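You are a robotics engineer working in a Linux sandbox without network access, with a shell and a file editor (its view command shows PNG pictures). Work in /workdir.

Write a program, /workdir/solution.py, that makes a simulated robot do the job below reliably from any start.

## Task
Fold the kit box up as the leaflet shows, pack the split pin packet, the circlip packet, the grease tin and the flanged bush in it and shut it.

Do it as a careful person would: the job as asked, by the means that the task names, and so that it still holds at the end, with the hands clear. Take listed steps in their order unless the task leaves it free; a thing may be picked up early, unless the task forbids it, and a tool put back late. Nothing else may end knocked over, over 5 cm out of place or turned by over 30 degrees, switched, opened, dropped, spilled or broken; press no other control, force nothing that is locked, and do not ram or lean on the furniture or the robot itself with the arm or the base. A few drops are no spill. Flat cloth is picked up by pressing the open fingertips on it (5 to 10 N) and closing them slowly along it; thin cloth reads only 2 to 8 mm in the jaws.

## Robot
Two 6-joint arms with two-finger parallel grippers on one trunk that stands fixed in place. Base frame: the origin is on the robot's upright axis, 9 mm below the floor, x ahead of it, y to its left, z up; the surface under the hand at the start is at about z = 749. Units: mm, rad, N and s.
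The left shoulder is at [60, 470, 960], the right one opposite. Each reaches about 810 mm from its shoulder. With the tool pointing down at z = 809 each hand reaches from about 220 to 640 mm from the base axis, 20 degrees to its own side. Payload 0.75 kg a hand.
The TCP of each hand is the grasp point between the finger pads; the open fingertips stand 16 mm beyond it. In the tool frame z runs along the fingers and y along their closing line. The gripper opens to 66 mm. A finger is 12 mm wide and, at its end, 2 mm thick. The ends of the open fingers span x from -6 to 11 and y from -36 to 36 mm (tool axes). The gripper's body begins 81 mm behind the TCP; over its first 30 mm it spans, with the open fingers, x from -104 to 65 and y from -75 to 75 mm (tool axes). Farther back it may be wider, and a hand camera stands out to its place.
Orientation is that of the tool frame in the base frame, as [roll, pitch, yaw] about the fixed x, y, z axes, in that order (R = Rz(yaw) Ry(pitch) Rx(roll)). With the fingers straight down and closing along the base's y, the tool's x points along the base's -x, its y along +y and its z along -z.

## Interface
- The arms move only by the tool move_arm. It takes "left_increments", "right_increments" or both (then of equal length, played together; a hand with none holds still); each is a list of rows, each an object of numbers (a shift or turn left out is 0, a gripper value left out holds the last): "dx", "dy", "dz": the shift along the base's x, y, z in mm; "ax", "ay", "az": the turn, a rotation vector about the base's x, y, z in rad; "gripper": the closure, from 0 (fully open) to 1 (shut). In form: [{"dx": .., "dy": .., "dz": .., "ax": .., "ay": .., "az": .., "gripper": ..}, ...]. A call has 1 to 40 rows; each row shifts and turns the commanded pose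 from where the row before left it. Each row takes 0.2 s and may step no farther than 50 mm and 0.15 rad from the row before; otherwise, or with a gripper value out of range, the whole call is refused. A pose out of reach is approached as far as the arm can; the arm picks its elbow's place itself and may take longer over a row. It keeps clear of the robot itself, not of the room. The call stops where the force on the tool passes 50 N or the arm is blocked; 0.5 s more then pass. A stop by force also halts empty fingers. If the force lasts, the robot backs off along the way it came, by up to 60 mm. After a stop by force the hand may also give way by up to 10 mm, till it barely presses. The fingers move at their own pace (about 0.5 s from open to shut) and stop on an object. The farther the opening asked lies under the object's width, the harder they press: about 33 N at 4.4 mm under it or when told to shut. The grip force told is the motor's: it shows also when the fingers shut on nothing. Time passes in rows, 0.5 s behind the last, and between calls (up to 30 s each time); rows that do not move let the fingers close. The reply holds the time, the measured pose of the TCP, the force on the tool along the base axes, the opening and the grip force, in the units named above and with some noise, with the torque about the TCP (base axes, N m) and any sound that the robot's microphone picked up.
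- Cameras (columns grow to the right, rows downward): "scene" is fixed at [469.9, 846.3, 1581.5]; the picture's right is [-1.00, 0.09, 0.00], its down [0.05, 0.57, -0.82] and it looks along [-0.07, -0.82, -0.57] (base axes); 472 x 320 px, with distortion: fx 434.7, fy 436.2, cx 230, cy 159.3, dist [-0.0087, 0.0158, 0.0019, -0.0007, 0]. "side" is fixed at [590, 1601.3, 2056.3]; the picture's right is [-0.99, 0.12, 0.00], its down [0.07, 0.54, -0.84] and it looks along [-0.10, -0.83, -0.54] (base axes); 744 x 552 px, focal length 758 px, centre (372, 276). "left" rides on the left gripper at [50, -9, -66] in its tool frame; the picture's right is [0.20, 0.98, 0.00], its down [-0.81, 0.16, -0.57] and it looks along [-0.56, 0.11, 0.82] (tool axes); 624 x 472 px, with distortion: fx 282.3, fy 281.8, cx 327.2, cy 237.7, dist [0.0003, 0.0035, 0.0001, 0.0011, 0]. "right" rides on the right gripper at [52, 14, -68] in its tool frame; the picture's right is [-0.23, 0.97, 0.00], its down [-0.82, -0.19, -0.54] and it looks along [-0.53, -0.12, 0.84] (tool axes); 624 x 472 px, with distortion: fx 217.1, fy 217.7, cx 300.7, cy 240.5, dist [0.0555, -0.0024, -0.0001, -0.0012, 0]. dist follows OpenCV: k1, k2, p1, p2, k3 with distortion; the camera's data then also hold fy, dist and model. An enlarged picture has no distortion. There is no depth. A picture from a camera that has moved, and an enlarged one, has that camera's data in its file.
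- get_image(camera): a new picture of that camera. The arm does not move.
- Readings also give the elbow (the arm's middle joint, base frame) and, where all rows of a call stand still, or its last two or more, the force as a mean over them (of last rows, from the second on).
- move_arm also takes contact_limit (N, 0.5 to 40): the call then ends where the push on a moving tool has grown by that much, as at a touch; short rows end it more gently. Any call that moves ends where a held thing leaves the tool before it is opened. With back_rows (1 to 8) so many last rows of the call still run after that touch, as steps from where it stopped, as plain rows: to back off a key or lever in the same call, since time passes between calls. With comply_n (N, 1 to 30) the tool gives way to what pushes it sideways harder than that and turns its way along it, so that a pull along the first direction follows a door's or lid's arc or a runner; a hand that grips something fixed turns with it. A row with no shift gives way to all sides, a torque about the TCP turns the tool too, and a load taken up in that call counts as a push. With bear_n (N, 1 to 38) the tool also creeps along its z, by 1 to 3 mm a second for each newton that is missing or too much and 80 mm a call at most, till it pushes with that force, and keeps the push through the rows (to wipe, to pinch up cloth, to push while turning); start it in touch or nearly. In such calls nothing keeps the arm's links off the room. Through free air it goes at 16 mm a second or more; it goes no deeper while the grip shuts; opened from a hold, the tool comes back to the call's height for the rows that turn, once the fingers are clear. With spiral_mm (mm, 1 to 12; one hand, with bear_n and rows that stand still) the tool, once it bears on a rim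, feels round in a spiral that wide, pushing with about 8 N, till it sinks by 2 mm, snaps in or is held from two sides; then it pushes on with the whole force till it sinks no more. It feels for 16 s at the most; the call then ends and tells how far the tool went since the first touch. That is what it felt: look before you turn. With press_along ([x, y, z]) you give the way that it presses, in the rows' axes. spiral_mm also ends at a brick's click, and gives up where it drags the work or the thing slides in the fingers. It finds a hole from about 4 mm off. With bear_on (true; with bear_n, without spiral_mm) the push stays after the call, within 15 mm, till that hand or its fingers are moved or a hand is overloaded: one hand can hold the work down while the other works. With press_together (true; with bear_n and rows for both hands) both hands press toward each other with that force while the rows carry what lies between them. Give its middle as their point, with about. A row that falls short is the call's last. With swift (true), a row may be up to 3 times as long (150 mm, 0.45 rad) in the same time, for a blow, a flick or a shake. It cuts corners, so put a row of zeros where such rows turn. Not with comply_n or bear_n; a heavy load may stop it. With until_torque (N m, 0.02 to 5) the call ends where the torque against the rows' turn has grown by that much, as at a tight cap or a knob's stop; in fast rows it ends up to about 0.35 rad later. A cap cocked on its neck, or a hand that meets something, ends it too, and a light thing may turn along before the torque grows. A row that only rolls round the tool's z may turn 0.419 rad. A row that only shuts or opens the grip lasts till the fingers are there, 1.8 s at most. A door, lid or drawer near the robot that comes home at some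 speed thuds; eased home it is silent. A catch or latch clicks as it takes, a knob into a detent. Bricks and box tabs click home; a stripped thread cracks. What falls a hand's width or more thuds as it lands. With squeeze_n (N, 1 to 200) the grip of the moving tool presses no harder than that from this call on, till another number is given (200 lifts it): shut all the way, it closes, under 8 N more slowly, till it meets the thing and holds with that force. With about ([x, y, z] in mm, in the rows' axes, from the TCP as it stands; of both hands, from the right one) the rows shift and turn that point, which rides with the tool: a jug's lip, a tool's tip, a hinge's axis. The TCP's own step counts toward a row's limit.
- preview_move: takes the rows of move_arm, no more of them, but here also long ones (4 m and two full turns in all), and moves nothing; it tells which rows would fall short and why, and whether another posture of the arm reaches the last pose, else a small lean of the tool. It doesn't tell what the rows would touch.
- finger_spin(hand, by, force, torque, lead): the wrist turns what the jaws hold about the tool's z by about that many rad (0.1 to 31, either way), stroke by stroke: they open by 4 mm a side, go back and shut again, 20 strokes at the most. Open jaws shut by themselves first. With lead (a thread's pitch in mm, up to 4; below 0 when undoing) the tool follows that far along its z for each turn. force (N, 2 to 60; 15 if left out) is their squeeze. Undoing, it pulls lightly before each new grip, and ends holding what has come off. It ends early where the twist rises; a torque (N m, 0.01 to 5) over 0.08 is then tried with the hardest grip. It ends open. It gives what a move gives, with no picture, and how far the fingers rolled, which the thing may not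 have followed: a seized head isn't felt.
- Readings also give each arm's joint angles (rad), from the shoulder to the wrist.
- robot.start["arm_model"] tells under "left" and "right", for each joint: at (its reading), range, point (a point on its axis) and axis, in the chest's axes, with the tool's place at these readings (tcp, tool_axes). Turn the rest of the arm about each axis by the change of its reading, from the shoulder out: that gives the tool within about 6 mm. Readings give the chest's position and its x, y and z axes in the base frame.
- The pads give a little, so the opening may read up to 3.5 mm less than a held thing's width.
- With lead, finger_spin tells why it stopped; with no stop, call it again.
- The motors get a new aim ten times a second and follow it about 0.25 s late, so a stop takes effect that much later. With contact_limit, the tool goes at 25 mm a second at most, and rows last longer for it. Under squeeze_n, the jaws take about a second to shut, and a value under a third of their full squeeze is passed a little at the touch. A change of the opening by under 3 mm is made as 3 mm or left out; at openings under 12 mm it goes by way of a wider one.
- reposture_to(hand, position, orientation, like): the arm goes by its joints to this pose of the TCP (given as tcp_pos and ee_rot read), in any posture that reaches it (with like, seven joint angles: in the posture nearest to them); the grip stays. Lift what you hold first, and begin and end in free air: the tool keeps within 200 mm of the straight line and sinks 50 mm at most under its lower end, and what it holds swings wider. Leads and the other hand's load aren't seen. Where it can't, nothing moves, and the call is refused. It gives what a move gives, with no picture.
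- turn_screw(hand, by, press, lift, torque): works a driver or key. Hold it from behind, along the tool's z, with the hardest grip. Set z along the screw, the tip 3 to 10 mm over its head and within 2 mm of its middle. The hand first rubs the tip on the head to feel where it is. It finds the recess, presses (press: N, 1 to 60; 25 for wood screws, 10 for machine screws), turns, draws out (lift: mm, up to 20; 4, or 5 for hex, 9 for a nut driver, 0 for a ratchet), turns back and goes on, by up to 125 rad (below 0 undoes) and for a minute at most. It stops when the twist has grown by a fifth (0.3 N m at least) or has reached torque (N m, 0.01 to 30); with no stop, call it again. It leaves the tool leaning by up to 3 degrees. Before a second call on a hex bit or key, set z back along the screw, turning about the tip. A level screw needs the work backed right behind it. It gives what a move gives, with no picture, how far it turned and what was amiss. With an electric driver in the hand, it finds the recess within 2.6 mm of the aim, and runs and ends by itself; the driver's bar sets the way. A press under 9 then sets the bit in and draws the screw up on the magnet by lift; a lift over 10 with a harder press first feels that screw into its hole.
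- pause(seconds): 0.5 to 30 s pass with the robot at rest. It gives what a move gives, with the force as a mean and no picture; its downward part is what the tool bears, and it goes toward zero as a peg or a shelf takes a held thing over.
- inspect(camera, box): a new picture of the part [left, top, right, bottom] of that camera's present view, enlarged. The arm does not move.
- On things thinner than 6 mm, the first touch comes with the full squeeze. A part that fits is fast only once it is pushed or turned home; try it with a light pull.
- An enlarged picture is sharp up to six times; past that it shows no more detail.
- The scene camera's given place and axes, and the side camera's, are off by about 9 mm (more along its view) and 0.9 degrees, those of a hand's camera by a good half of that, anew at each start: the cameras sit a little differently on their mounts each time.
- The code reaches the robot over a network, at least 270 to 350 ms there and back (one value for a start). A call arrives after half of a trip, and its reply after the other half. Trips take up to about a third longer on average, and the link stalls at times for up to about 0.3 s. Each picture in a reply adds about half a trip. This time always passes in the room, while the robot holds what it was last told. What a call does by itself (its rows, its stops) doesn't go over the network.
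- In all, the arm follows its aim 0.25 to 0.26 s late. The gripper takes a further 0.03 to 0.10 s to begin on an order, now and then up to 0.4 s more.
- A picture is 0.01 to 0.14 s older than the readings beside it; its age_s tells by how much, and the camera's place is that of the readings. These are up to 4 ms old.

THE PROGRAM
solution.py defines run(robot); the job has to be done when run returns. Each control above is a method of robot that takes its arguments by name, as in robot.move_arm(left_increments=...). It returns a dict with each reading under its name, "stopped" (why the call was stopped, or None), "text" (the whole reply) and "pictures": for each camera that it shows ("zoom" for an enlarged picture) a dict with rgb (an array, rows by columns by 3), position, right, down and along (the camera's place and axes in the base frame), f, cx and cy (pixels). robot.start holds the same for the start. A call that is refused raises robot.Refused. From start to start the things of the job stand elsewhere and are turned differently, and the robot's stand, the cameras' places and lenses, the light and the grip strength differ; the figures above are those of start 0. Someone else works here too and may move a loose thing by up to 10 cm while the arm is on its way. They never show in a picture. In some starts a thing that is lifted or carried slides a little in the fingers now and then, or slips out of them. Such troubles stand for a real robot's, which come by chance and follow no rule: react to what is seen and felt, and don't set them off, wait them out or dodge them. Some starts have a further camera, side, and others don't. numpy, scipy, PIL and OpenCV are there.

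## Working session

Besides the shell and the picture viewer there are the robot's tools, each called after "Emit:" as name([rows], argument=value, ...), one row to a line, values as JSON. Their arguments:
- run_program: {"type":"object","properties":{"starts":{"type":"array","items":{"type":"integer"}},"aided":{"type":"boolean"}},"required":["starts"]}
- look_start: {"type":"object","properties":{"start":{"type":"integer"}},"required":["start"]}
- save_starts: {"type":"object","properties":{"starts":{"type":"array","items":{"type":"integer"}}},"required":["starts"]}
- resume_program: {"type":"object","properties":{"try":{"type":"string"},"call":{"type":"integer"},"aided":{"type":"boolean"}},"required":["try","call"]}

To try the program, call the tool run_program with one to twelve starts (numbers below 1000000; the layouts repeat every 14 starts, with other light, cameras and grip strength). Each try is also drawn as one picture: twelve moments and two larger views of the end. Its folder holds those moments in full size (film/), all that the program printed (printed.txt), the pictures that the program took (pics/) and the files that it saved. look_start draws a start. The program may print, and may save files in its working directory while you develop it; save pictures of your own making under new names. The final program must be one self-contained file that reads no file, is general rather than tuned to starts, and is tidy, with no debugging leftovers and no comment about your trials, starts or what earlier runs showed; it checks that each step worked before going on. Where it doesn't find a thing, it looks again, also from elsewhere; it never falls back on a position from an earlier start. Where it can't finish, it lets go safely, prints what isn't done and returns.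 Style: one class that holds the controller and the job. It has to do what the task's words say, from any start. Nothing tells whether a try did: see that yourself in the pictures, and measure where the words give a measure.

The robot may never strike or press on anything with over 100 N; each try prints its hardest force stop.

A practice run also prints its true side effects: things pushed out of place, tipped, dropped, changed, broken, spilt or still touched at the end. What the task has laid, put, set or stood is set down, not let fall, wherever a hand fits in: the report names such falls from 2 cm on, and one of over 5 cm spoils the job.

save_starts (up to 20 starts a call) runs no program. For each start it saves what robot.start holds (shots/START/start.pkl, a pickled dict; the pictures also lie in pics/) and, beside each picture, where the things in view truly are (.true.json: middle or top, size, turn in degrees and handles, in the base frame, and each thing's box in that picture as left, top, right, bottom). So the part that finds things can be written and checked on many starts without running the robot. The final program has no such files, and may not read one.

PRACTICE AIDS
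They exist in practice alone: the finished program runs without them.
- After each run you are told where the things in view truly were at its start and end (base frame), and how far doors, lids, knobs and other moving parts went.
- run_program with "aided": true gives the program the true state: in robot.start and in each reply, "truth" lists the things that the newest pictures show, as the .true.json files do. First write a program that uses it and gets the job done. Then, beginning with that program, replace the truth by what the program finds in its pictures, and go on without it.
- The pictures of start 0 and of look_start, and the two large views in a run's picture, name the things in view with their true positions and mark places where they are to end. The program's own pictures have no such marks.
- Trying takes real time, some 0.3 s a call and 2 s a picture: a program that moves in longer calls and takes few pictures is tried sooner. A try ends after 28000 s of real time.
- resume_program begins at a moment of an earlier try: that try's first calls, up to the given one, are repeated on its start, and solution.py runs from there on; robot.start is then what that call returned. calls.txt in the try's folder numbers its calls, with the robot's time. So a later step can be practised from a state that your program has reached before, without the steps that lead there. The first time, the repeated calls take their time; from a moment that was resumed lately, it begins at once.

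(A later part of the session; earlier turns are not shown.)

```bash
cd /workdir; sed -n 741,1080p dev/job.py
```

```text
            for back, total in np.cumsum(stages, 1):
                tilt, normal = np.interp(total, (45, 100), (rake, 0)), ray(total - 90)
                point = 133.5 * ray(total) + 15 * ray(-tilt) - 25 * ray(90 - tilt)
                point += max(1.5 + 5 * normal[0] - point @ normal, 0) * normal
                tips.append(pose(turn(rad(tilt) * hinge[:3, 1]) @ self.pointing(RIGHT, hinge[:3, 3], lean, 0, roll),
                                 put(hinge, 49.2 * ray(back) + point)))
            return [pose(place=25 * hinge[:3, 0]) @ tips[0], *tips]

        def by_wall(lean, swivel, roll):
            hinge = self.crease('back', 70)
            axes = self.pointing(RIGHT, hinge[:3, 3], lean, swivel, roll + swivel)
            tips = [pose(axes, put(hinge, 49.2 * ray(back) + radius * ray(total) + 4 * ray(total - 90)))
                    for (back, total), radius in zip(np.cumsum(stages, 1), [20] * 5 + [100])]
            return [pose(place=25 * hinge[:3, 0]) @ tips[0], *tips]
        if creased:
            path, options = by_wall, ranked(costs((30, 40, 50), .1), costs(range(0, 121, 15)), costs(range(-180, 180, 45), .01))
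        else:
            path, options = by_top, ranked(costs((60, 75), .1, 75), costs((30, 20), .4, 30), costs((0, 10, 20), .2, 10), costs(range(-135, 136, 45), .01))
        lids = (sweep[0], *sweep[:-1], NOTHING) if creased else [NOTHING]
        rest, rests = self.leaning({(x, -63, 53): abs(x + 55) / 10 for x in (-65, -55)}, 10, 35, 50)
        left, right = self.pair(LEFT, rest, rests, 0, [np.concatenate(sweep[-4:]), NOTHING], (),
                                lambda clouds: self.choose(RIGHT, path, options, 0, [np.r_[clouds[0], lid] for lid in lids]))
        guide, tips = rest(*left)[0], path(*right)
        self.reach(RIGHT, tips[0], 0)
        self.press(LEFT, guide, 0, 20 if creased else 14)
        self.move(RIGHT, *tips[1:], speed=40, push=np.outer([3] * 5 + [1] if creased else 1, -self.box[:3, 1]))
        self.tell('lid', RIGHT, LEFT)
        self.move(LEFT, push=(0, 0, 0), free=False)
        self.withdraw(LEFT, raised(self.wanted(LEFT), 10), backed(raised(self.wanted(LEFT), 10), 60), speed=40)
        self.look({'back': 89, 'lid': min(stages[-1][1], 51), 'flap': self.fold['flap'], ('back ear', 1): 90, ('back ear', -1): 90})
        if self.fold['back'] + self.fold['lid'] < 118:
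            raise RuntimeError('the lid did not come along')

    def back_up(self, along):
        """Stands the right hand's fingers on the bench, close behind the back wall."""
        def path(flip):
            tip = self.crease('back', along) @ pose(rz(np.pi / 2), (9.5, 0, -1)) @ held((0, 0, 0), 0, flip, -8)
            return [tip, raised(tip, 6), pose(place=16 * self.box[:3, 1] + 6 * EZ) @ tip]
        tips = path(*self.choose(RIGHT, path, ranked(FLIPS)))
        self.reach(RIGHT, tips[2], OPEN)
        self.move(RIGHT, tips[1], speed=20, free=False)
        self.move(RIGHT, tips[0], speed=15, push=-20 * EZ)
        self.tell('stop', RIGHT, LEFT)
        self.follow(tips[0])
        return tips[2]

    def tuck(self, most=102):
        """The left hand straddles the lid's front crease: one finger bends the flap in, the other bears the lid down."""
        lid, flap = self.fold['back'] + self.fold['lid'] - 90, self.fold['flap']
        stages = (lid, flap - 25, 22), (max(lid + 2, 53), flap + 10, 22), (59, 80, 16), (63, 94, 7), (68, most, 3), (78, most - 2, 2)

        def widths(lean):
            return [min(24 * np.sin(rad(max(flap, 80))) / np.cos(rad(lid - lean)) + slack, 50) for lid, flap, slack in stages]

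        def path(along, lean, slant):
            points = [49.2 * EZ + 133.5 * ray(90 + lid) + 22 * ray(90 + lid + flap) for lid, flap, _ in stages]
            return [self.crease('back', along) @ held(point + width / 2 * ray(lean) + 5 * abs(np.sin(rad(slant))) * ray(90 + lean), -lean, -1, slant)
                    for point, width in zip(points, widths(lean))]

        def go(stage, inward, down):
            self.move(LEFT, self.wanted(LEFT), path(*way)[stage], speed=20, width=(self.width[LEFT], widths(way[1])[stage]),
                      push=inward * self.box[:3, 1] - down * EZ)
            self.tell('tuck', LEFT)
            return (self.tip(LEFT) - self.wanted(LEFT))[2, 3]
        way = self.choose(LEFT, path, ranked(costs((-60, -40), .05), costs(range(30, 56, 5), .2, 35), costs(range(-30, 31, 10), .15)), 40)
        self.squeeze = 200
        self.reach(LEFT, path(*way)[0], widths(way[1])[0], 15)
        go(1, 0, 1.5)
        self.move(RIGHT, pose(place=15 * self.box[:3, 1] + 25 * EZ) @ self.wanted(RIGHT), speed=30, push=(0, 0, 0), free=False)
        behind = self.back_up(way[0])
        for stage, inward, down in ((2, 3, 3), (3, 7, 3.5), (4, 8, 4)):
            go(stage, inward, down)
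        for _ in range(4):
            if go(5, 6, 4) < 7:
                break
            go(4, 8, 4)
            self.box = self.box @ pose(place=1.5 * EY)
            go(4, 8, 4)
        else:
            raise RuntimeError('the flap does not go in')
        self.move(LEFT, pose(place=-2 * self.box[:3, 1]) @ self.wanted(LEFT), speed=10, push=-3 * EZ)
        self.tell('eased', LEFT)
        self.move(RIGHT, behind, speed=20, push=(0, 0, 0), free=False)
        self.tell('left', LEFT)
        self.fold.update(back=88, lid=79, flap=95)

    def press_lid(self):
        """The right hand takes the lid over from the left and presses it level."""
        def path(spot, lean, roll):
            places = [put(self.box, (spot, -35, z)) for z in (85, 75, 53.5)]
            return [pose(self.pointing(RIGHT, place, lean, 0, roll), place) for place in places]
        options = ranked(costs((40, 70), .03), costs((0, 10, 20, 30), .2), costs(range(-135, 136, 45), .01))
        tips = path(*self.choose(RIGHT, path, options, 0))
        self.reach(RIGHT, tips[0], 0)
        self.move(RIGHT, tips[1], speed=15, push=-2 * EZ)
        self.tell('over', RIGHT, LEFT)
        if self.push[LEFT].any():
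            self.move(LEFT, raised(self.wanted(LEFT), 3), speed=10, width=self.width[LEFT] + 10, push=(0, 0, 0), free=False)
            self.withdraw(LEFT, backed(self.wanted(LEFT), 70), speed=40)
        self.tell('gone', RIGHT)
        self.move(RIGHT, tips[2], speed=20, push=-3 * EZ)
        self.tell('shut', RIGHT)
        self.move(RIGHT, push=-np.clip(3 + 2 * (self.tip(RIGHT) - tips[2])[2, 3], 3, 12) * EZ)
        self.wait(8)
        self.tell('shut', RIGHT)
        self.lift(RIGHT, 120)
        self.fold.update(back=89, lid=91, flap=86)

    def shut(self):
        self.clear(LEFT)
        if self.fold['back'] + self.fold['lid'] < 163:
            self.lower_lid()
            self.tuck()
        self.press_lid()
        if not self.dry:
            self.review()

    # ------------------------------------------------------------------ where the box is to lie

    def rehearse(self, action, box):
        """The least room that the hands would have in an action with the box at this place."""
        double = copy.copy(self)
        double.dry, double.spare, double.box, double.fold = True, 18, box, dict(self.fold)
        double.goal, double.width = {hand: self.rest[hand] for hand in HANDS}, dict(self.width)
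        double.push = dict.fromkeys(HANDS, np.zeros(3))
        try:
            action(double)
        except RuntimeError:
            return -np.inf
        return double.spare

    def margins(self, boxes, points):
        """For points of the box at several places: their distances from all that bounds the work."""
        spots = np.einsum('nij,kj->nki', boxes[:, :3, :3], points) + boxes[:, None, :3, 3]
        margins = {hand: -norm((spots - self.shoulder[hand])[..., :2], axis=2) for hand in HANDS}
        for name, frame, half in (('tray', self.tray, TRAY[:2] + 4), ('leaflet', self.leaflet @ pose(place=150 * EY), (210, 150))):
            outside = np.abs(put(inv(frame), spots)[..., :2]) - half
            margins[name] = norm(np.maximum(outside, 0), axis=2) + np.minimum(outside.max(2), 0)
        return dict(margins, platform=spots[..., 0], edge=put(inv(self.edge), spots)[..., 1])

    def shortfall(self, boxes, wishes):
        return norm([np.zeros(len(boxes))] + [np.maximum(limit - self.margins(boxes, np.array([(x, y, 0)]))[kind][:, 0], 0)
                                              for kind, x, y, limit in wishes], axis=0)

    def crowding(self, boxes, gap):
        frames = self.frames(self.fold)
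        points = np.concatenate([put(frames[name], np.linspace((*a, 0), (*b, 0), int(norm(np.subtract(a, b)) / 23) + 1, False))
                                 for name, (*_, ring) in PANELS.items() for a, b in zip(ring, ring[1:] + ring[:1])])
        margins = self.margins(boxes, points)
        worst = np.max([(gap - margins['tray']) * (points[:, 2] < 22), gap - margins['leaflet'], -40 - margins['edge'],
                        (170 - margins['platform']) * (points[:, 2] > 15)], axis=(0, 2))
        return np.maximum(worst, 0)

    def best_place(self, steps):
        """Where the box should lie for the first of these steps, and if it can be, for the next ones too."""
        action, wishes = steps[0][1:3]
        stuck = self.attempt in (2, 4) and not (self.parts or self.packed)
        best = self.rehearse(action, self.box) + 2 - 20 * stuck - self.shortfall(self.box[None], wishes)[0] / 8, self.box
        self.tried = [round(max(best[0], -99))]  # dev
        if best[0] > 6:
            return self.box
        boxes = np.array([pose(rz(rad(yaw)), (x, y, self.box[2, 3])) for x in range(230, 460, 12)
                          for y in range(-380, 0, 12) for yaw in range(-170, -84, 5)])
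        cost = self.shortfall(boxes, wishes) + self.apart(boxes, self.box) / 25 + 60 * stuck * (self.apart(boxes, self.box) < 50)
        cost += sum(.25 * .75 ** k * np.minimum(self.shortfall(boxes, step[2]), 40) for k, step in enumerate(steps[1:5]))
        boxes, cost = boxes[cost < cost.min() + 110], cost[cost < cost.min() + 110]
        cost += self.crowding(boxes, 18) ** 2 / 8
        boxes, cost = boxes[cost.argsort()[:400]], np.sort(cost)[:400]
        cost += 3 * np.max([self.crowding(np.array([blend(self.box, box, share) for box in boxes]), 0) for share in (.3, .6)], 0)
        cost += np.random.default_rng(0).uniform(0, 4 * self.attempt, len(cost))
        least = cost.min()
        for count in range(20):
            box, loss = boxes[cost.argmin()], (cost.min() - least) / 8
            if best[0] > 6 - loss - count / 2 or np.isinf(loss):
                break
            room = self.rehearse(action, box)
            self.tried.append((round(cost.min()), round(max(room, -99))))  # dev
            best = max(best, (min(room, 8) - loss, box), key=lambda entry: entry[0])
            cost[self.apart(boxes, box) < 20] = np.inf
        return best[1]

    @staticmethod
    def apart(boxes, box):
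        return norm((boxes - box)[..., :2, 3], axis=-1) + 150 * norm((boxes - box)[..., :2, 0], axis=-1)

    def relocate(self, steps):
        """Slides the box to a better place; a flat blank that must move and will not be dragged gets a wing for a handle."""
        target = self.best_place(steps)
        for _ in range(4):
            gap = self.apart(self.box, target)
            if gap < 12:
                return
            self.note('move to', target[:2, 3], round(deg(heading(target))), self.tried)
            self.clear(LEFT)
            if self.handles():
                self.carry(target)
            else:
                self.shift(target)
                if self.apart(self.box, target) > max(.6 * gap, 25):
                    if self.attempt < 2 and np.isfinite(self.rehearse(steps[0][1], self.box)):
                        return
                    self.fold_wing(('wing', 1))

    def map_things(self, tray=True):
        """The points that the hands keep clear of."""
        self.things = put(self.leaflet, [LEAFLET * [x, up, up] for x in np.linspace(-1, 1, 19) for up in np.linspace(0, 1, 14)])
        if tray:
            filled = np.r_[border(TRAY, 10)[0] + 9 * EZ, lattice([(-84, 84), (-102, 102), (18, 18)], 21)]
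            self.things = np.r_[self.things, put(self.tray, filled)]

    def survey(self):
        """Calibrates the arms and the cameras on the flat blank, and finds the tray and the leaflet."""
        shots, zero, mount = [self.shoot(hand) for hand in HANDS], dict(self.zero), dict(self.mount)
        self.swing(LEFT, self.rest[LEFT])
        for left in (2, 1, 0):
            try:
                self.find_blank()
                self.take_stock(shots + self.calibrate())
                break
            except RuntimeError as error:
                if not left:
                    raise
                print(f'survey: {error}')
                self.zero, self.mount = dict(zero), dict(mount)
                shots = list(self.look_round())
        self.find_rests()
        for camera in list(self.fixed):
            shot = self.shoot(camera, put(self.box, (0, 50, 0)), 240)
            if self.align(shot, .04):
                self.fixed[camera] = shot['pose']
            else:
                print('no fit', camera)  # dev
                del self.fixed[camera]

    def look_round(self):
        for hand, side in HANDS.items():
            for waist in (1, .6, .2):
                self.swing(hand, np.array([side * waist, -.2, 1.5, 0, 1.75, 0]))
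                yield self.shoot(hand)
            self.swing(hand, self.rest[hand])

    def find_rests(self):
        """Turns each resting arm out of the fixed cameras' view of the box."""
        marks, eyes = put(self.box, lattice([(-150, 150), (-170, 290), (0, 0)], 60)), [eye[:3, 3] for eye in self.fixed.values()]
        for hand, side in HANDS.items():
            options = []
            for waist, stoop in zip((*np.linspace(self.rest[hand][0], -.25 * side, 4), -.25 * side, -.5 * side), (0, 0, 0, 0, .4, .4)):
                q = np.r_[waist, self.rest[hand][1:] + (stoop, 0, 0, -stoop, 0)]
                cloud = self.arm_cloud(hand, q)[:, None]
                hidden = sum((norm(np.cross(cloud - eye, unit(marks - eye)), axis=2).min(0) < 40).mean() for eye in eyes)
                if not options or self.room(hand, q, OPEN, self.things, ())[0] > 30:
                    options.append((hidden + .05 * len(options), q))
            self.rest[hand] = min(options, key=lambda option: option[0])[1]
            self.swing(hand, self.rest[hand])

    def take_stock(self, shots):
        for shot in shots:
            shot['pose'] = self.tip_at(shot['name'], shot['q']) @ inv(TIP) @ self.mount[shot['name']]
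        taken = [(put(self.box, (0, y, 0)), 185) for y in (-100, 0, 100, 200)]
        self.leaflet, self.tray = self.find_leaflet(shots), self.find_tray(shots, self.box, 550, taken)
        if self.leaflet is None or self.tray is None:
            raise RuntimeError('the tray or the leaflet is not to be seen')
        self.edge = pose(rz(heading(self.box + self.tray + self.leaflet)), put(self.box, (0, -178, 0)))
        self.parts, self.packed = [], {}
        self.map_things()

    # ------------------------------------------------------------------ packing

    def parts_on(self, where, shot):
        """The parts that a picture shows in the box, on the tray, or on the tray and the bench round it."""
        ground, outside = raised(self.tray, TRAY_FLOOR), (np.abs(GRID) - TRAY)[..., :2].max(2)
        zones = [outside < 2]
        if where == 'box':
            ground, zones = raised(self.box, CARD), [(np.abs(GRID - 3 * EY) < (99, 65, 1)).all(2)]
        elif where == 'bench':
            card = cv2.resize(cv2.dilate(self.shadow(shot, self.fold).astype('u1'), disc(1)), shot['free'].shape[::-1])
            shot, zones = dict(shot, free=shot['free'] * (1 - card)), [outside < 9, outside > -7]
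        parts = [dict(part, where=where) for part in self.find_parts(shot, ground, zones)]
        return [part for part in parts if part['frame'][0, 3] > 190 and self.margins(part['frame'][None], np.zeros((1, 3)))['leaflet'] > 10]

    def hover(self, hand, place, distance, view=0):
        """A picture of a place from above; the views differ in how the hand is turned."""
        def path(lean, roll):
            return [pose(self.pointing(hand, place, lean, 0, roll), place) @ pose(place=(distance / 6, 0, -distance))]
        self.clear(OTHER[hand])
        options = ranked(costs(range(0, 41, 5), .2), costs(range(-90, 91, 30), .06, (0, 60, -60)[view % 3]))
        self.reach(hand, path(*self.choose(hand, path, options))[0], OPEN, 0)
        return self.shoot(hand)

    @staticmethod
    def near(part, others, gap=15):
        return [other for other in others if norm((other['frame'] - part['frame'])[:2, 3]) < gap]

    def nearest(self, place):
        return min(HANDS, key=lambda hand: norm(place - self.shoulder[hand]))

    def scan(self):
        """Finds the parts that are still to be packed: on the tray, on the bench or astray in the box."""
        place, missing = self.tray[:3, 3], len(SLOTS) - len(self.packed)
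        shot = self.hover(self.nearest(place), place, 290, self.attempt)
        self.log('scan', [shot])
        tray = self.find_tray([shot], self.tray, 300)
        self.tray = self.tray if tray is None else tray
        parts = self.parts_on('tray', shot)
        if sum(part['whole'] for part in parts) < missing:
            parts += self.parts_on('tray', self.hover(self.nearest(place), place, 290, self.attempt + 1))
            parts.sort(key=lambda part: (not part['whole'], -part['sides'].prod()))
            parts = [part for count, part in enumerate(parts) if not self.near(part, parts[:count], 25)]
        parts.sort(key=lambda part: (not part['round'], norm(part['frame'][:2, 3])))
        if len(parts) < missing:
            between = .6 * place + .4 * self.box[:3, 3]
            astray = [part for part in self.parts_on('bench', self.hover(self.nearest(between), between, 290, self.attempt))
                      + self.parts_on('bench', shot) if not self.near(part, parts, 25)]
            parts += sorted(astray, key=lambda part: norm(part['frame'][:3, 3] - between))[:1]
            parts[:0] = self.fallen_in() if self.taken else []
        self.parts = parts[:missing]
        if not parts:
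            raise RuntimeError('no part is to be seen')
        self.note('scan', round(self.share, 2), [(part['frame'][:2, 3].round(), part['sides'].round(), part['round'], part['where']) for part in self.parts])

    def fallen_in(self):
        """The parts in the box that were not laid there."""
        shots = [self.hover(RIGHT, put(self.box, (x, 0, 0)), 200, self.attempt + view) for x, view in ((-70, 0), (70, 0), (0, 1), (0, 2))]
        self.log('heap', shots)
        inside = max((self.parts_on('box', shot) for shot in shots[::-1]), key=len)
        return self.find_heaped(shots, self.taken) or [
            part for part in inside if len(inside) > len(self.packed) and not self.near(part, self.packed_parts())]

    def packed_parts(self):
        return [dict(part, frame=self.box @ part['frame']) for part in self.packed.values()]

    @staticmethod
    def part_cloud(part):
        ring = border(part['sides'] / 2, 4)[0]
        return put(part['frame'], (unit(ring) * part['sides'][1] / 2 if part['round'] else ring) + PART_HEIGHT * EZ)

    @staticmethod
    def flanged(part):
        return part['round'] and part['sides'].mean() < 47 and part['hue'] > .1
```

```bash
cd /workdir; sed -n 1081,1390p dev/job.py
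```

```text
    def ferry(self, part, hands):
        """The hand, and its poses, that best take a part from where it lies to a free place in the box."""
        others = [self.part_cloud(other) for other in self.parts[1:] + self.packed_parts()]
        card, plans, spare = np.concatenate([self.card_cloud(), *others]), [], self.spare
        free = [slot for slot in range(len(SLOTS)) if slot not in self.packed]
        free = [slot for slot in free if (slot < 2) == part['round']] or free
        taken = put(inv(self.box), np.concatenate([1e3 * EX[None], *others]))[:, :2]
        places = {(slot, shift): abs(shift) / 9 + slot % 2 * (6 if slot < 2 else 0)
                  - 3 * min(0, (np.abs(taken - SLOTS[slot] - (0, shift)) - part['sides'] / 2).max(1).min())
                  for slot in free for shift in ((0,) if slot < 2 else (0, 9, 18, -9))}

        def opening(skew):
            return min((part['sides'][0] + 12) / np.cos(rad(skew)) + abs(skew) / 6, OPEN)

        def take(twist, skew, tilt, lean):
            tip = part['frame'] @ pose(rz(rad(twist + skew))) @ held((0, 0, 0), tilt, 1, lean)
            ends = put(inv(self.tray) @ tip, [(x, y * opening(skew), 0) for x in (-6, 6) for y in (-.5, .5)])
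            outside = (np.abs(ends) - TRAY)[:, :2].max(1)
            ground = np.where((-11 < outside) & (outside < 20), 11, TRAY_FLOOR + FLANGE * self.flanged(part))
            tip = raised(tip, max((ground + 2 - ends[:, 2]).max(), 5))
            return [tip, backed(tip, 90), raised(tip, 70)]

        def leave(place, twist, tilt, lean):
            spot = np.r_[SLOTS[place[0]], CARD] + place[1] * EY
            tip = self.box @ pose(rz(rad(twist)), spot) @ held((0, 0, 7 + abs(tilt) / 4), tilt, 1, lean)
            return [tip, raised(tip, 70)]
        twists, skews = (range(0, 360, 30), (0,)) if part['round'] else ((0, 180), (-12, 0, 12))
        grips = ranked(costs(twists), costs(skews, .3), costs(range(-15, 16, 5), .6), costs(range(-40, 41, 5), .2))
        grips = [(cost, grip) for cost, grip in grips
                 if (take(*grip)[0] - part['frame'])[2, 3] + .38 * abs(grip[2]) - .07 * abs(grip[3]) < PART_HEIGHT - 1]
        for hand in hands:
            self.spare, rigid = 18, self.arm_cloud(OTHER[hand], self.rest[OTHER[hand]])
            try:
                _, skew, tilt, lean = first = self.choose(hand, take, grips, opening(0), rigid, card)
                turns = (0, -15, 15, -30, 30, -45, 45) if part['round'] else (0, -6, 6)
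                options = ranked(places, {half + twist + skew / 4: abs(twist) / turns[-1] for half in (0, 180) for twist in turns},
                                 costs(range(tilt - 10, tilt + 11, 5), .5, tilt), costs(range(lean - 20, lean + 21, 5), .3, lean))
                last = self.choose(hand, leave, options, opening(0) - 4, rigid, card, 0)
            except RuntimeError:
                continue
            start, end = take(*first)[0], leave(*last)[0]
            low = put(end @ inv(start) @ part['frame'], border(part['sides'] / 2, 10)[0])[:, 2].min() - self.box[2, 3] - CARD
            plans.append((self.spare - np.abs(first[1:]) @ (.3, .6, .2), self.spare, hand, start, raised(end, -low), opening(skew), skew, last[0][0]))
        if not plans:
            raise RuntimeError('no hand can take the part to the box')
        _, least, *plan = max(plans, key=lambda plan: plan[0])
        self.spare = min(spare, least)
        return plan

    def grasp(self, hand, part, take, width, skew):
        """Shuts the fingers on a part; one that is caught by its flange or askew is taken anew."""
        self.squeeze, self.taken = 12 if part['round'] else 10, part
        self.reach(hand, raised(take, 25), width, 0)
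        self.move(hand, take, speed=30, free=False)
        self.move(hand, width=0, free=False)
        self.wait(1)
        self.tell('grip', hand)
        caught = self.now[hand + '_gripper_width']
        for rise in (3, 6):
            if self.flanged(part) and self.now[hand + '_gripper_width'] > 35.5:
                self.move(hand, width=width, free=False)
                self.move(hand, raised(take, rise), speed=10, free=False)
                self.move(hand, width=0, free=False)
                self.wait(1)
                self.tell('grip', hand)
        if skew and caught > part['sides'][0] + 3.5:
            angle = np.sign(skew) * min(2.6 * (caught + 2 - part['sides'][0]), 28)
            self.move(hand, pose(rz(rad(angle)) @ take[:3, :3], take[:3, 3]), speed=20, free=False)
            if self.now[hand + '_gripper_width'] > caught - 4:
                self.move(hand, width=width, free=False)
            self.move(hand, take, speed=20, free=False)
            self.move(hand, width=0, free=False)
            self.wait(1)
            self.tell('grip', hand)

    def bring(self, hand, tip):
        self.check_grip(hand, 10, OPEN)
        self.move(hand, raised(self.wanted(hand), 30), speed=50, push=(0, 0, 0), free=False)
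        self.check_grip(hand, 10, OPEN)
        self.reach(hand, raised(tip, 55), 0, 15)

    def set_down(self, hand, tip):
        self.move(hand, raised(tip, 50))
        self.check_grip(hand, 10, OPEN)
        self.move(hand, tip, speed=25, push=-2 * EZ)
        self.tell('laid', hand)

    def transfer(self, hand, take, leave):
        """Lays a part down at a pose given in the box; if the hand does not get down there, it brings the part back."""
        try:
            self.bring(hand, self.box @ leave)
            with contextlib.suppress(RuntimeError):
                self.look()
            target = self.box @ leave
            self.set_down(hand, target)
            if (self.tip(hand) - target)[2, 3] > 12:
                raise RuntimeError('something is in the way')
        except RuntimeError:
            target = take
            self.bring(hand, take)
            self.set_down(hand, take)
        self.move(hand, width=self.now[hand + '_gripper_width'] + 8, push=(0, 0, 0), free=False)
        self.move(hand, raised(target, 75), speed=60)
        if target is take:
            raise RuntimeError('the part did not go into the box')

    def way_in(self, hand, part, length):
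        """A shift of a part toward a hand that keeps it on the tray."""
        start = part['frame'][:3, 3]
        end = start + length * unit((self.shoulder[hand] - start) * [1, 1, 0])
        if part['where'] == 'tray':
            end = put(self.tray, np.clip(put(inv(self.tray), end), np.r_[45 - TRAY[:2], 0], np.r_[TRAY[:2] - 45, 50]))
        return pose(place=end - start)

    def draw_near(self, part):
        """Takes a far part by its near end and slides it within reach."""
        def path(twist, side, lean):
            grip = held((0, side * (part['sides'][1] / 2 - 13) * (not part['round']), 10), 0, 1, side * lean)
            tip = part['frame'] @ pose(rz(rad(twist))) @ grip
            return [tip, self.way_in(hand, part, 80) @ tip, raised(tip, 25)]
        twists = costs(range(0, 360, 30)) if part['round'] else {half + skew: abs(skew) / 3 for half in (0, 180) for skew in (-10, 0, 10)}
        for hand in HANDS:
            try:
                way = self.choose(hand, path, ranked(twists, FLIPS, costs(range(20, 46, 5), .1)), rigid=NOTHING, card=self.card_cloud())
                break
            except RuntimeError:
                continue
        else:
            return self.drag(self.nearest(part['frame'][:3, 3]), part)
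        start, end, _ = path(*way)
        self.clear(OTHER[hand])
        self.grasp(hand, part, start, OPEN, 0)
        self.move(hand, raised(start, 2), raised(end, 2), end, speed=30, free=False)
        self.tell('drawn', hand)
        self.move(hand, width=OPEN, free=False)
        self.move(hand, raised(end, 60))

    def drag(self, hand, part):
        """Drags a part by its top, only a short way since the tray may come along."""
        def path(lean, roll):
            place = put(part['frame'], (0, 0, PART_HEIGHT + 3))
            tip = pose(self.pointing(hand, place, lean, 0, roll), place)
            return [tip, self.way_in(hand, part, 35) @ tip, raised(tip, 50)]
        self.clear(OTHER[hand])
        tips = path(*self.choose(hand, path, ranked(costs(range(0, 61, 10), .1), costs((0, 180))), 20, card=self.card_cloud()))
        self.press(hand, tips[0], 20, 4)
        self.move(hand, tips[1], speed=40)
        self.lift(hand)

    def topple(self, hand, part):
        """Tips a part that stands on edge over till it falls flat."""
        def path(twist, side, lean):
            edge = part['frame'] @ pose(rz(rad(twist))) @ pose(place=9 * side * EX)
            tips = [edge @ pose(ry(rad(side * tilt))) @ held((-9 * side, 0, 28), 0, 1, lean) for tilt in (0, 20, 40)]
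            return [*tips, backed(tips[-1], 60), raised(tips[0], 50)]
        tips = path(*self.choose(hand, path, ranked(costs((0, 180)), FLIPS, costs(range(-40, 41, 10), .2)), 40, card=self.card_cloud()))
        self.squeeze = 8
        self.reach(hand, tips[0], 50)
        self.move(hand, width=0, free=False)
        self.move(hand, *tips[1:3], speed=25, free=False)
        self.move(hand, width=28, free=False)
        self.move(hand, tips[3], speed=40)

    def pack(self):
        part = self.parts[0]
        if part['where'] in INSIDE and self.attempt > 5:
            return self.count_in(part, min(set(range(len(SLOTS))) - set(self.packed),
                                           key=lambda slot: norm(put(self.box, (*SLOTS[slot], 0)) - part['frame'][:3, 3])))
        self.map_things(tray=False)
        try:
            hand, take, *_ = self.ferry(part, HANDS)
        except RuntimeError:
            if self.dry or part['where'] in INSIDE:
                raise
            self.parts = []
            return self.draw_near(part)
        if self.dry:
            return
        self.clear(OTHER[hand])
        self.reach(hand, backed(take, 90), OPEN, 0)
        if part['where'] != 'heap':
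            shot = self.shoot(hand)
            self.log('near', [shot])
            near = self.near(part, self.parts_on(part['where'], shot), 25)
            if not near and self.attempt < 2:
                raise RuntimeError('the part is not where it was')
            near = (near or [part])[0]
            if near['whole'] and near['sides'][0] < 26 and self.attempt < 4:
                self.parts = []
                return self.topple(hand, near)
            if near['whole']:
                axes, part = part['frame'][:3, :3], dict(near, round=(part if part['whole'] else near)['round'])
                part['frame'] = pose(axes, part['frame'][:3, 3]) if part['round'] else part['frame']
        self.note('part', part['frame'][:2, 3], part['sides'])
        hand, take, leave, width, skew, slot = self.ferry(part, [hand])
        self.grasp(hand, part, take, width, skew)
        leave = inv(self.box) @ leave
        self.transfer(hand, take, leave)
        self.move(hand, width=OPEN)
        shot, part = self.shoot(hand), dict(part, frame=self.box @ leave @ inv(take) @ part['frame'])
        self.log('laid', [shot])
        near = self.near(part, self.parts_on('box', shot), 20) or self.near(part, self.parts_on('box', self.hover(RIGHT, self.box[:3, 3], 220)), 20)
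        if not near:
            raise RuntimeError('the part is not seen in the box')
        self.note('seen', put(inv(self.box), near[0]['frame'][:3, 3]), near[0]['sides'])
        self.count_in(dict(part, frame=near[0]['frame']), slot)

    def count_in(self, part, slot):
        self.packed, self.parts = {**self.packed, slot: dict(part, frame=inv(self.box) @ part['frame'])}, self.parts[1:]

    # ------------------------------------------------------------------ the whole job

    def let_go(self):
        """Frees the hands, last the one that holds the box down."""
        for hand in sorted(HANDS, key=self.pressing):
            width = min(self.now[hand + '_gripper_width'] + (15 if self.fast or hand == LEFT else OPEN), OPEN)
            for way in (backed(raised(self.tip(hand), 25), 35), raised(self.tip(hand), 50)):
                try:
                    self.move(hand, self.tip(hand), push=(0, 0, 0), free=False)
                    self.move(hand, raised(self.wanted(hand), 5), width=width, free=False)
                    self.withdraw(hand, way, speed=40)
                    break
                except (RuntimeError, self.robot.Refused) as error:
                    print(f'letting go: {error}')

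    def review(self, view=0):
        """Takes the hands away and sees anew how the box stands."""
        self.let_go()
        self.parts = []
        self.map_things()
        with contextlib.suppress(RuntimeError):
            self.look()
        for hand in HANDS:
            self.clear(hand)
        shots = self.glance() + [self.hover(RIGHT, put(self.box, (0, 60, 30)), 240, view)]
        self.refit(shots)
        self.check_lock()

    def work(self):
        """Goes on with the first step that is not done, and returns the names of those left."""
        steps, tries, upsets = self.steps(), [], 0
        while True:
            try:
                if upsets:
                    self.review(upsets - 1)
                left = [step for step in steps if not step[3]()]
                if not left or tries.count(left[0][0]) == 8:
                    return [step[0] for step in left]
                name, action = left[0][:2]
                self.attempt, upsets = tries.count(name), 0
                tries.append(name)
                self.begin(steps.index(left[0]), name)
                if action is type(self).pack and not self.parts:
                    self.scan()
                if not any(part['where'] in INSIDE for part in self.parts):
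                    self.relocate(left)
                action(self)
                self.map_things()
            except (RuntimeError, ValueError, self.robot.Refused) as error:
                print(f'{tries[-1]}: {error}')
                upsets += 1
                if upsets > 3:
                    return [step[0] for step in steps if not step[3]()]

    def run(self):
        left = ['find the box, the tray and the leaflet']
        try:
            self.survey()
            left = self.work()
            if left:
                self.let_go()
            for hand in HANDS:
                self.clear(hand)
        except (RuntimeError, self.robot.Refused) as error:
            print(error)
        print('Not done: ' + ', '.join(left) if left else 'The box is folded, packed and shut.')

    def steps(self):
        """The job: for each step its name, its action, where it wants the box, and its check."""
        def panel(name, action, angle, *wishes):
            return (f"fold the {'right' if name[1] > 0 else 'left'} {name[0]}", lambda job: action(job, name), wishes,
                    lambda: self.fold[name] > angle)

        def side(name, *wishes):
            first = panel(name, kind.raise_side, 67, *wishes)
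            return first, (first[0].replace('fold', 'square'), lambda job: job.square_side(name), wishes, lambda: name in self.squared)
        kind = type(self)
        sides = [side(('side', 1), ('platform', 150, 10, 225), ('platform', 146, -128, 190), (RIGHT, 0, 0, -500)),
                 side(('side', -1), (RIGHT, -150, 0, -565), ('tray', -150, 0, 40), ('platform', 110, -128, 190))]
        return [
            *itertools.chain(*sorted(sides, key=lambda pair: -min(self.rehearse(pair[0][1], self.box), 8))),
            panel(('back ear', 1), kind.fold_ear, 62, ('platform', 110, 68, 280), ('platform', -80, -100, 280), (LEFT, -80, -100, -650)),
            panel(('back ear', -1), kind.fold_ear, 62, (RIGHT, -110, 68, -530), ('platform', -80, -100, 290), (LEFT, -80, -100, -650)),
            panel(('front ear', 1), kind.fold_ear, 62, ('platform', 110, -68, 272), (LEFT, -80, -100, -670)),
            panel(('front ear', -1), kind.fold_ear, 62, (RIGHT, -110, -68, -530), ('platform', -40, -160, 280), (LEFT, -80, -160, -650)),
            ('crease the front wall', kind.start_front,
             [('platform', 96, -165, 194), ('platform', -120, -200, 280), ('edge', 0, -175, 0), (RIGHT, 0, -145, -565), (LEFT, -85, -150, -675)],
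             lambda: sum(self.fold[name] for name in FRONT) > 24),
            ('lock the front wall', kind.fold_front,
             [('platform', 96, -165, 198), ('platform', -120, -200, 245), (LEFT, -80, 0, -750), (RIGHT, 40, -70, -540)],
             lambda: 'front' in self.fast),
            panel(('wing', 1), kind.fold_wing, 87, ('platform', 138, 200, 260), (RIGHT, 0, 200, -440), ('leaflet', 138, 200, 70)),
            panel(('wing', -1), kind.fold_wing, 87, (RIGHT, -138, 200, -560), ('tray', -138, 200, 40), ('leaflet', -138, 200, 70)),
            ('raise the back wall', kind.raise_back,
             [(RIGHT, 0, 294, -560), ('leaflet', 0, 294, 70), (LEFT, -100, 0, -690), (LEFT, -400, 0, -740)],
             lambda: ('wing', 1) in self.fast and self.fold['back'] + self.fold['lid'] > 33),
            *[(f'pack part {count} of 4', kind.pack, [(LEFT, 0, 0, -670)] * (norm(self.tray[:2, 3] - self.shoulder[RIGHT][:2]) > 640).item(),
               lambda count=count: len(self.packed) >= count) for count in (1, 2, 3, 4)],
            ('shut the lid', kind.shut, [(LEFT, -55, -63, -680), ('platform', -55, -180, 230), (RIGHT, 0, 200, -520)],
             lambda: self.fold['back'] + self.fold['lid'] > 174)]
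```

```bash
cd /workdir; ls runs | tail -14; d=$(ls -d runs/116*299); cut -c1-220 $d/printed.txt | head -40; echo ...; grep -n -B14 -A10 "has no hold" $d/printed.txt | cut -c1-220
```

```text
115_start285
115_start286
116_start293
116_start294
116_start295
116_start296
116_start297
116_start298
116_start299
116_start300
116_start301
116_start302
116_start303
116_start305
fold the right side: a move was stopped in row 2 (right hand): the force on the tool passed its limit at 50 N
pack part 1 of 4: the left hand has no hold
DONE {'Rbe': 89, 'back': 88, 'Rw': 96, 'lid': 93, 'Rs': 90, 'Lbe': 89, 'Lw': 100, 'top': 92, 'Rfe': 90}

...
1-fold the right side: a move was stopped in row 2 (right hand): the force on the tool passed its limit at 50 N
2:pack part 1 of 4: the left hand has no hold
3-DONE {'Rbe': 89, 'back': 88, 'Rw': 96, 'lid': 93, 'Rs': 90, 'Lbe': 89, 'Lw': 100, 'top': 92, 'Rfe': 90}
4-
```

```bash
cd /workdir; d=$(ls -d runs/116*300); grep -n -B14 -A14 "has no hold" $d/printed.txt | cut -c1-220; echo; d=$(ls -d runs/116*303); grep -n -B40 -A30 "has no hold" $d/printed.txt | cut -c1-170
```

```text
1:pack part 1 of 4: the right hand has no hold
2-DONE {'Rbe': 89, 'Rw': 99, 'lid': 92, 'back': 88, 'Rs': 89, 'Lbe': 89, 'top': 92, 'flap': 87, 'inner': 87, 'front': 89}
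3-

1:lock the front wall: the right hand has no hold
2-DONE {'Rbe': 90, 'back': 87, 'Rw': 99, 'Rs': 89, 'lid': 92, 'Lbe': 90, 'Rfe': 90, 'top': 81, 'flap': 87}
3-
```

```bash
cd /workdir; ls runs/116_start299 | head -20; cat tmp/sum.py; cat dev/dbg.py | head -60
```

```text
calls.txt
film
film.png
full.txt
lag.pkl
log_0080_look.pkl
log_0097_look.pkl
log_0115_look.pkl
log_0128_look.pkl
log_0144_review.pkl
log_0156_look.pkl
log_0173_look.pkl
log_0189_look.pkl
log_0202_look.pkl
log_0212_look.pkl
log_0225_look.pkl
log_0237_look.pkl
log_0257_look.pkl
log_0273_look.pkl
log_0285_look.pkl
import sys,glob,re
for d in sorted(glob.glob(f'/workdir/runs/{sys.argv[1]}_start*')):
    n=int(d.split('start')[1]);o=f'{n}(L{n%14}):'
    for l in open(d+'/full.txt'):
        m=re.match(r'STEP (\d+).*call (\d+)',l)
        if m: o+=f' {m[1]}'+(f'@{m[2]}' if int(m[1])>5 else '')
        elif 'move to' in l: o+='m'
        elif 'BADPOSE' in l: o+=' <'+re.search(r'BADPOSE.*?\] \S+',l)[0]+'>'
        elif 'slip stop' in l or 'out of reach' in l or 'SOUND' in l and 'click' not in l: o+=' <'+l.strip()[:50]+'>'
        elif not l.startswith((' ','[','MARK','blank','calib')): o+=' <<'+l.strip()[:150]+'>>'
    print(o)
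"""Development helpers: state snapshots for resume_program, truth printing."""
import pickle,numpy as np,cv2,os,glob
from core import *
np.set_printoptions(suppress=True,linewidth=200,precision=1)
NAMES={'front wall':'front','wall top':'top','inner wall':'inner','back wall':'back','lid':'lid','lid flap':'flap'}
for w,s in HANDS.items():
    NAMES.update({w+' side':('side',s),w+' front ear':('front ear',s),w+' back ear':('back ear',s),w+' lid wing':('wing',s)})
def short(k): return k if isinstance(k,str) else 'LR'[k[1]>0]+''.join(w[0] for w in k[0].split())
class Spy:
    def __init__(s,robot): s.r=robot;s.start=robot.start;s.Refused=robot.Refused;s.n=0;s.last=robot.start;s.trace=[]
    def __getattr__(s,name):
        def f(**k):
            s.n+=1;s.last=getattr(s.r,name)(**k)
            s.trace.append((s.n,name,{a:b for a,b in s.last.items() if a!='pictures'}))
            for a in s.last['text'].splitlines():
                if any(w in a.lower() for w in('sound','hear','micro','click','thud')): print('  SOUND',s.n,a[:200])
            return s.last
        return f
class Dbg:
    def truth(s): return {t['name']:t for t in s.robot.last.get('truth',[])}
    def true_fold(s): return {NAMES[n[8:]]:t['now'] for n,t in s.truth().items() if n[8:] in NAMES}
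    def true_box(s):
        b=s.truth().get('kit box');return None if b is None else pose(rz(rad(b['yaw'])),np.array(b['centre'])-[0,0,1.5])
    def note(s,*a):
        if not s.dry or s.__dict__.get('loud'): print('  ',*a)
    def tell(s,tag,*hands):
        if s.dry: return
        o=f'[{s.robot.n}] {tag}:';b=s.truth().get('kit box')
        if b: d=inv(s.box)@s.__dict__.get("off",np.eye(4))@s.true_box();o+=' box%s y%.0f t%s'%(d[:3,3].round().astype(int),deg(np.arctan2(d[1,0],d[0,0])),b['tilt'])
        old=s.__dict__.setdefault('told',{});new={k:v for k,v in s.true_fold().items() if abs(v-old.get(k,0))>1.5};old.update(new)
        o+=' '+' '.join(f'{short(k)}={v:.0f}' for k,v in sorted(new.items(),key=lambda x:short(x[0])))
        for h in hands: o+=f" | {h[0]} {put(inv(s.box),s.tip(h)[:3,3])} e{s.box[:3,:3].T@(s.tip(h)-s.wanted(h))[:3,3]} F{(s.box[:3,:3].T@s.now[h+'_force']).round().astype(int)} w{s.now[h+'_gripper_width']:.0f} g{s.now[h+'_grasp_force']:.0f}"
        print(' '.join(o.split()),flush=True)
    def mark(s,name):
        if s.dry: return
        pickle.dump(({k:v for k,v in s.__dict__.items() if k!='robot'},s.robot.n),open(f'state_{name}.pkl','wb'));print('MARK',name,s.robot.n,flush=True)
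    @classmethod
    def restore(cls,robot,run,name):
        s=cls.__new__(cls);d,n=pickle.load(open(f'/workdir/runs/{run}/state_{name}.pkl','rb'));s.__dict__.update(d);s.robot=Spy(robot);s.robot.n=n;s.__dict__.pop('last',0);return s
    @classmethod
    def find(cls,robot,*runs):
        best=None
        for f in sum([glob.glob(f'/workdir/runs/{r}_start*/state_*.pkl') for r in runs],[]):
            if f.split('/')[-2].split('start')[1]!=os.getcwd().split('start')[-1] and 'start' in os.getcwd(): continue
            now=pickle.load(open(f,'rb'))[0]['now'];e=abs(now['t']-robot.start['t'])/5+sum(norm(np.subtract(now[h+'_tcp_pos'],robot.start[h+'_tcp_pos'])) for h in HANDS)
            if best is None or e<best[0]: best=e,f
        print('  from',best);return cls.restore(robot,best[1].split('/')[-2],best[1].split('state_')[1][:-4])
    def snap(s,tag,cam='scene',at=(0,0,30),r=130):
        if s.dry: return
        sh=s.shoot(cam) if cam in HANDS else s.shoot(cam,put(s.box,at),r);cv2.imwrite(f'v{s.robot.n:03d}_{tag}.png',sh['rgb'][...,::-1]);return sh
    def at(s,p,z=(0,0,-1),y=(1,0,0)):
        z=unit(z);x=unit(np.cross(y,z));return s.box@pose(np.c_[x,np.cross(z,x),z],p)
    def to(s,h,T,width=None):
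        q=s.joints_for(h,T,None);print('  q',h,np.round(q,2).tolist());s.swing(h,q,width)
    def play(s,tracks,free=True):
        super().play(tracks,free)
        if s.dry: return
        with open('lag.pkl','ab') as f:
            for h in tracks:
                q=s.joints(h);ax,pt,T=s.chain(h,q);J=np.cross(ax,(T@TIP)[:3,3]-pt)*1e-3
```

```bash
cd /workdir; grep -n -B22 -A8 "force on the tool" runs/116_start299/full.txt | cut -c1-190; echo ...; grep -n -B12 -A10 "has no hold" runs/116_start299/full.txt | cut -c1-250
```

```text
4-   move to [ 374. -200.] -120 [-2, (5, 13)]
5-   choose r ((0, 40), 0, 0, 0)  18
6-[74] dragged: box[116 42 0] y1 t0 | r [120.2 83.4 3.2] e[2.6 0.1 0.2] F[-5 0 16] w66 g0
7-[80] look 0.79: box[0 0 0] y0 t0
8-   choose r (1, 0, 0)  18
9-[83] down: box[0 0 0] y0 t0 | r [123.9 -1.3 1.6] e[ 2.2 -1.3 -0.3] F[ 4 -3 22] w66 g0
10-[85] caught: box[3 0 0] y0 t0 | r [123.1 -1.3 1.8] e[ 1.4 -1.3 -0. ] F[ 2 -1 25] w58 g10
11-[86] raised: box[0 1 0] y0 t0 Rs=4 | r [120.5 -1. 3.8] e[-1.2 -1. -0.3] F[ 8 -1 24] w58 g9
12-[87] prised: box[-4 1 0] y-1 t0 Rs=19 | r [115.7 -1.3 10. ] e[-4.4 -1.3 -0.6] F[ 6 1 21] w57 g9
13-[88] prised: box[-5 1 0] y-1 t0 Rs=27 | r [113.2 -1.5 13.2] e[-5.5 -1.5 -0.9] F[ 8 1 23] w57 g9
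14-[89] prised: box[-5 1 0] y-1 t0 Rs=9 | r [105.4 -1.5 16.6] e[-9.4 -1.5 -3.6] F[ 4 3 21] w47 g0
15-[97] look 0.74: box[ 0 -1 0] y1 t0
16-STEP 0 fold the right side t=187 call 97
17-   choose r (1, 0, 0)  18
18-[101] down: box[0 0 0] y1 t0 | r [122.9 0.1 1.9] e[ 1.3 0.1 -0. ] F[ 2 0 12] w65 g0
19-[103] caught: box[ 3 -1 0] y1 t0 | r [122.3 0.3 1.9] e[ 0.6 0.3 -0.1] F[ 1 0 20] w58 g7
20-[104] raised: box[-2 1 0] y-0 t0 Rs=13 | r [118.1 -0.1 3.5] e[-3.6 -0.1 -0.6] F[ 8 1 25] w58 g6
21-[105] prised: box[-6 1 0] y-0 t0 Rs=27 | r [111.8 -0.4 9.3] e[-8.3 -0.4 -1.2] F[ 7 0 25] w57 g8
22-[106] prised: box[-8 1 0] y-1 t0 Rs=36 | r [109.6 -0.6 12.7] e[-9.1 -0.6 -1.4] F[ 9 1 25] w56 g5
23-[107] prised: box[-8 1 0] y-1 t0 Rs=53 | r [105.1 -0.6 18.5] e[-9.6 -0.6 -1.7] F[ 7 1 24] w53 g8
24-[115] look 0.78: box[1 0 0] y0 t0 Rs=23
25-   choose r (-1, -20, 0, 0)  18
26:fold the right side: a move was stopped in row 2 (right hand): the force on the tool passed its limit at 50 N
27-[128] look 0.73: box[0 0 0] y0 t0
28-   choose r (0, 0)  18
29-[144] review: box[0 0 0] y0 t0
30-STEP 0 fold the right side t=268 call 144
31-   move to [ 374. -188.] -105 [-3, (2, 18)]
32-   choose r ((0, 40), 0, 0, 0)  18
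33-[150] dragged: box[-2 -5 0] y1 t0 | r [ 6.7 31.1 3.5] e[ 3.2 -0.4 0.5] F[ 1 4 17] w66 g0
34-[156] look 0.81: box[0 0 0] y0 t0
...
203-[580] look 0.46: box[ 0 -1 0] y-1 t0 Lbe=86 back=40 flap=45 lid=0
204-STEP 13 pack part 1 of 4 t=1285 call 580
205-   choose l (0, 0)  18
206-   scan 0.87 [(array([430., 130.]), array([40., 41.]), True, 'tray'), (array([464., 187.]), array([48., 49.]), True, 'tray'), (array([513.,  90.]), array([45., 52.]), False, 'tray'), (array([547., 152.]), array([39., 65.]), False, 'tray')]
207-   choose l (0, 0, 0, 0)  18
208-   choose l ((1, 0), 180.0, 0, 20) card 7
209-   choose r (180, 0, 0, 40) limits 5
210-   choose r ((1, 0), 0.0, 0, 40) card 18
211-   part [431.7 133.3] [38.2 39.6]
212-   choose l (0, 0, 0, 0)  18
213-   choose l ((1, 0), 180.0, 0, 20) card 7
214-[600] grip: box[ 0 -1 0] y-1 t0 | l [-222.7 -187.9 9. ] e[ 1.3 -0.9 -2. ] F[ 0 -1 0] w5 g14
215:pack part 1 of 4: the left hand has no hold
216-[610] look 0.51: box[ 0 -1 0] y-0 t0
217-   choose r (0, 0)  18
218-[624] review: box[ 0 -1 0] y-0 t0 Rbe=85
219-STEP 13 pack part 1 of 4 t=1362 call 624
220-   choose l (0, 60)  18
221-   scan 0.87 [(array([418., 137.]), array([40., 42.]), True, 'tray'), (array([464., 189.]), array([49., 49.]), True, 'tray'), (array([513.,  92.]), array([44., 53.]), False, 'tray'), (array([547., 154.]), array([41., 65.]), False, 'tray')]
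222-   choose l (270, 0, 0, 0)  18
223-   choose l ((1, 0), 180.0, 0, 20) card 7
224-   choose r (90, 0, 0, 40) limits 5
225-   choose r ((0, 0), 225.0, 0, 20)  18
```

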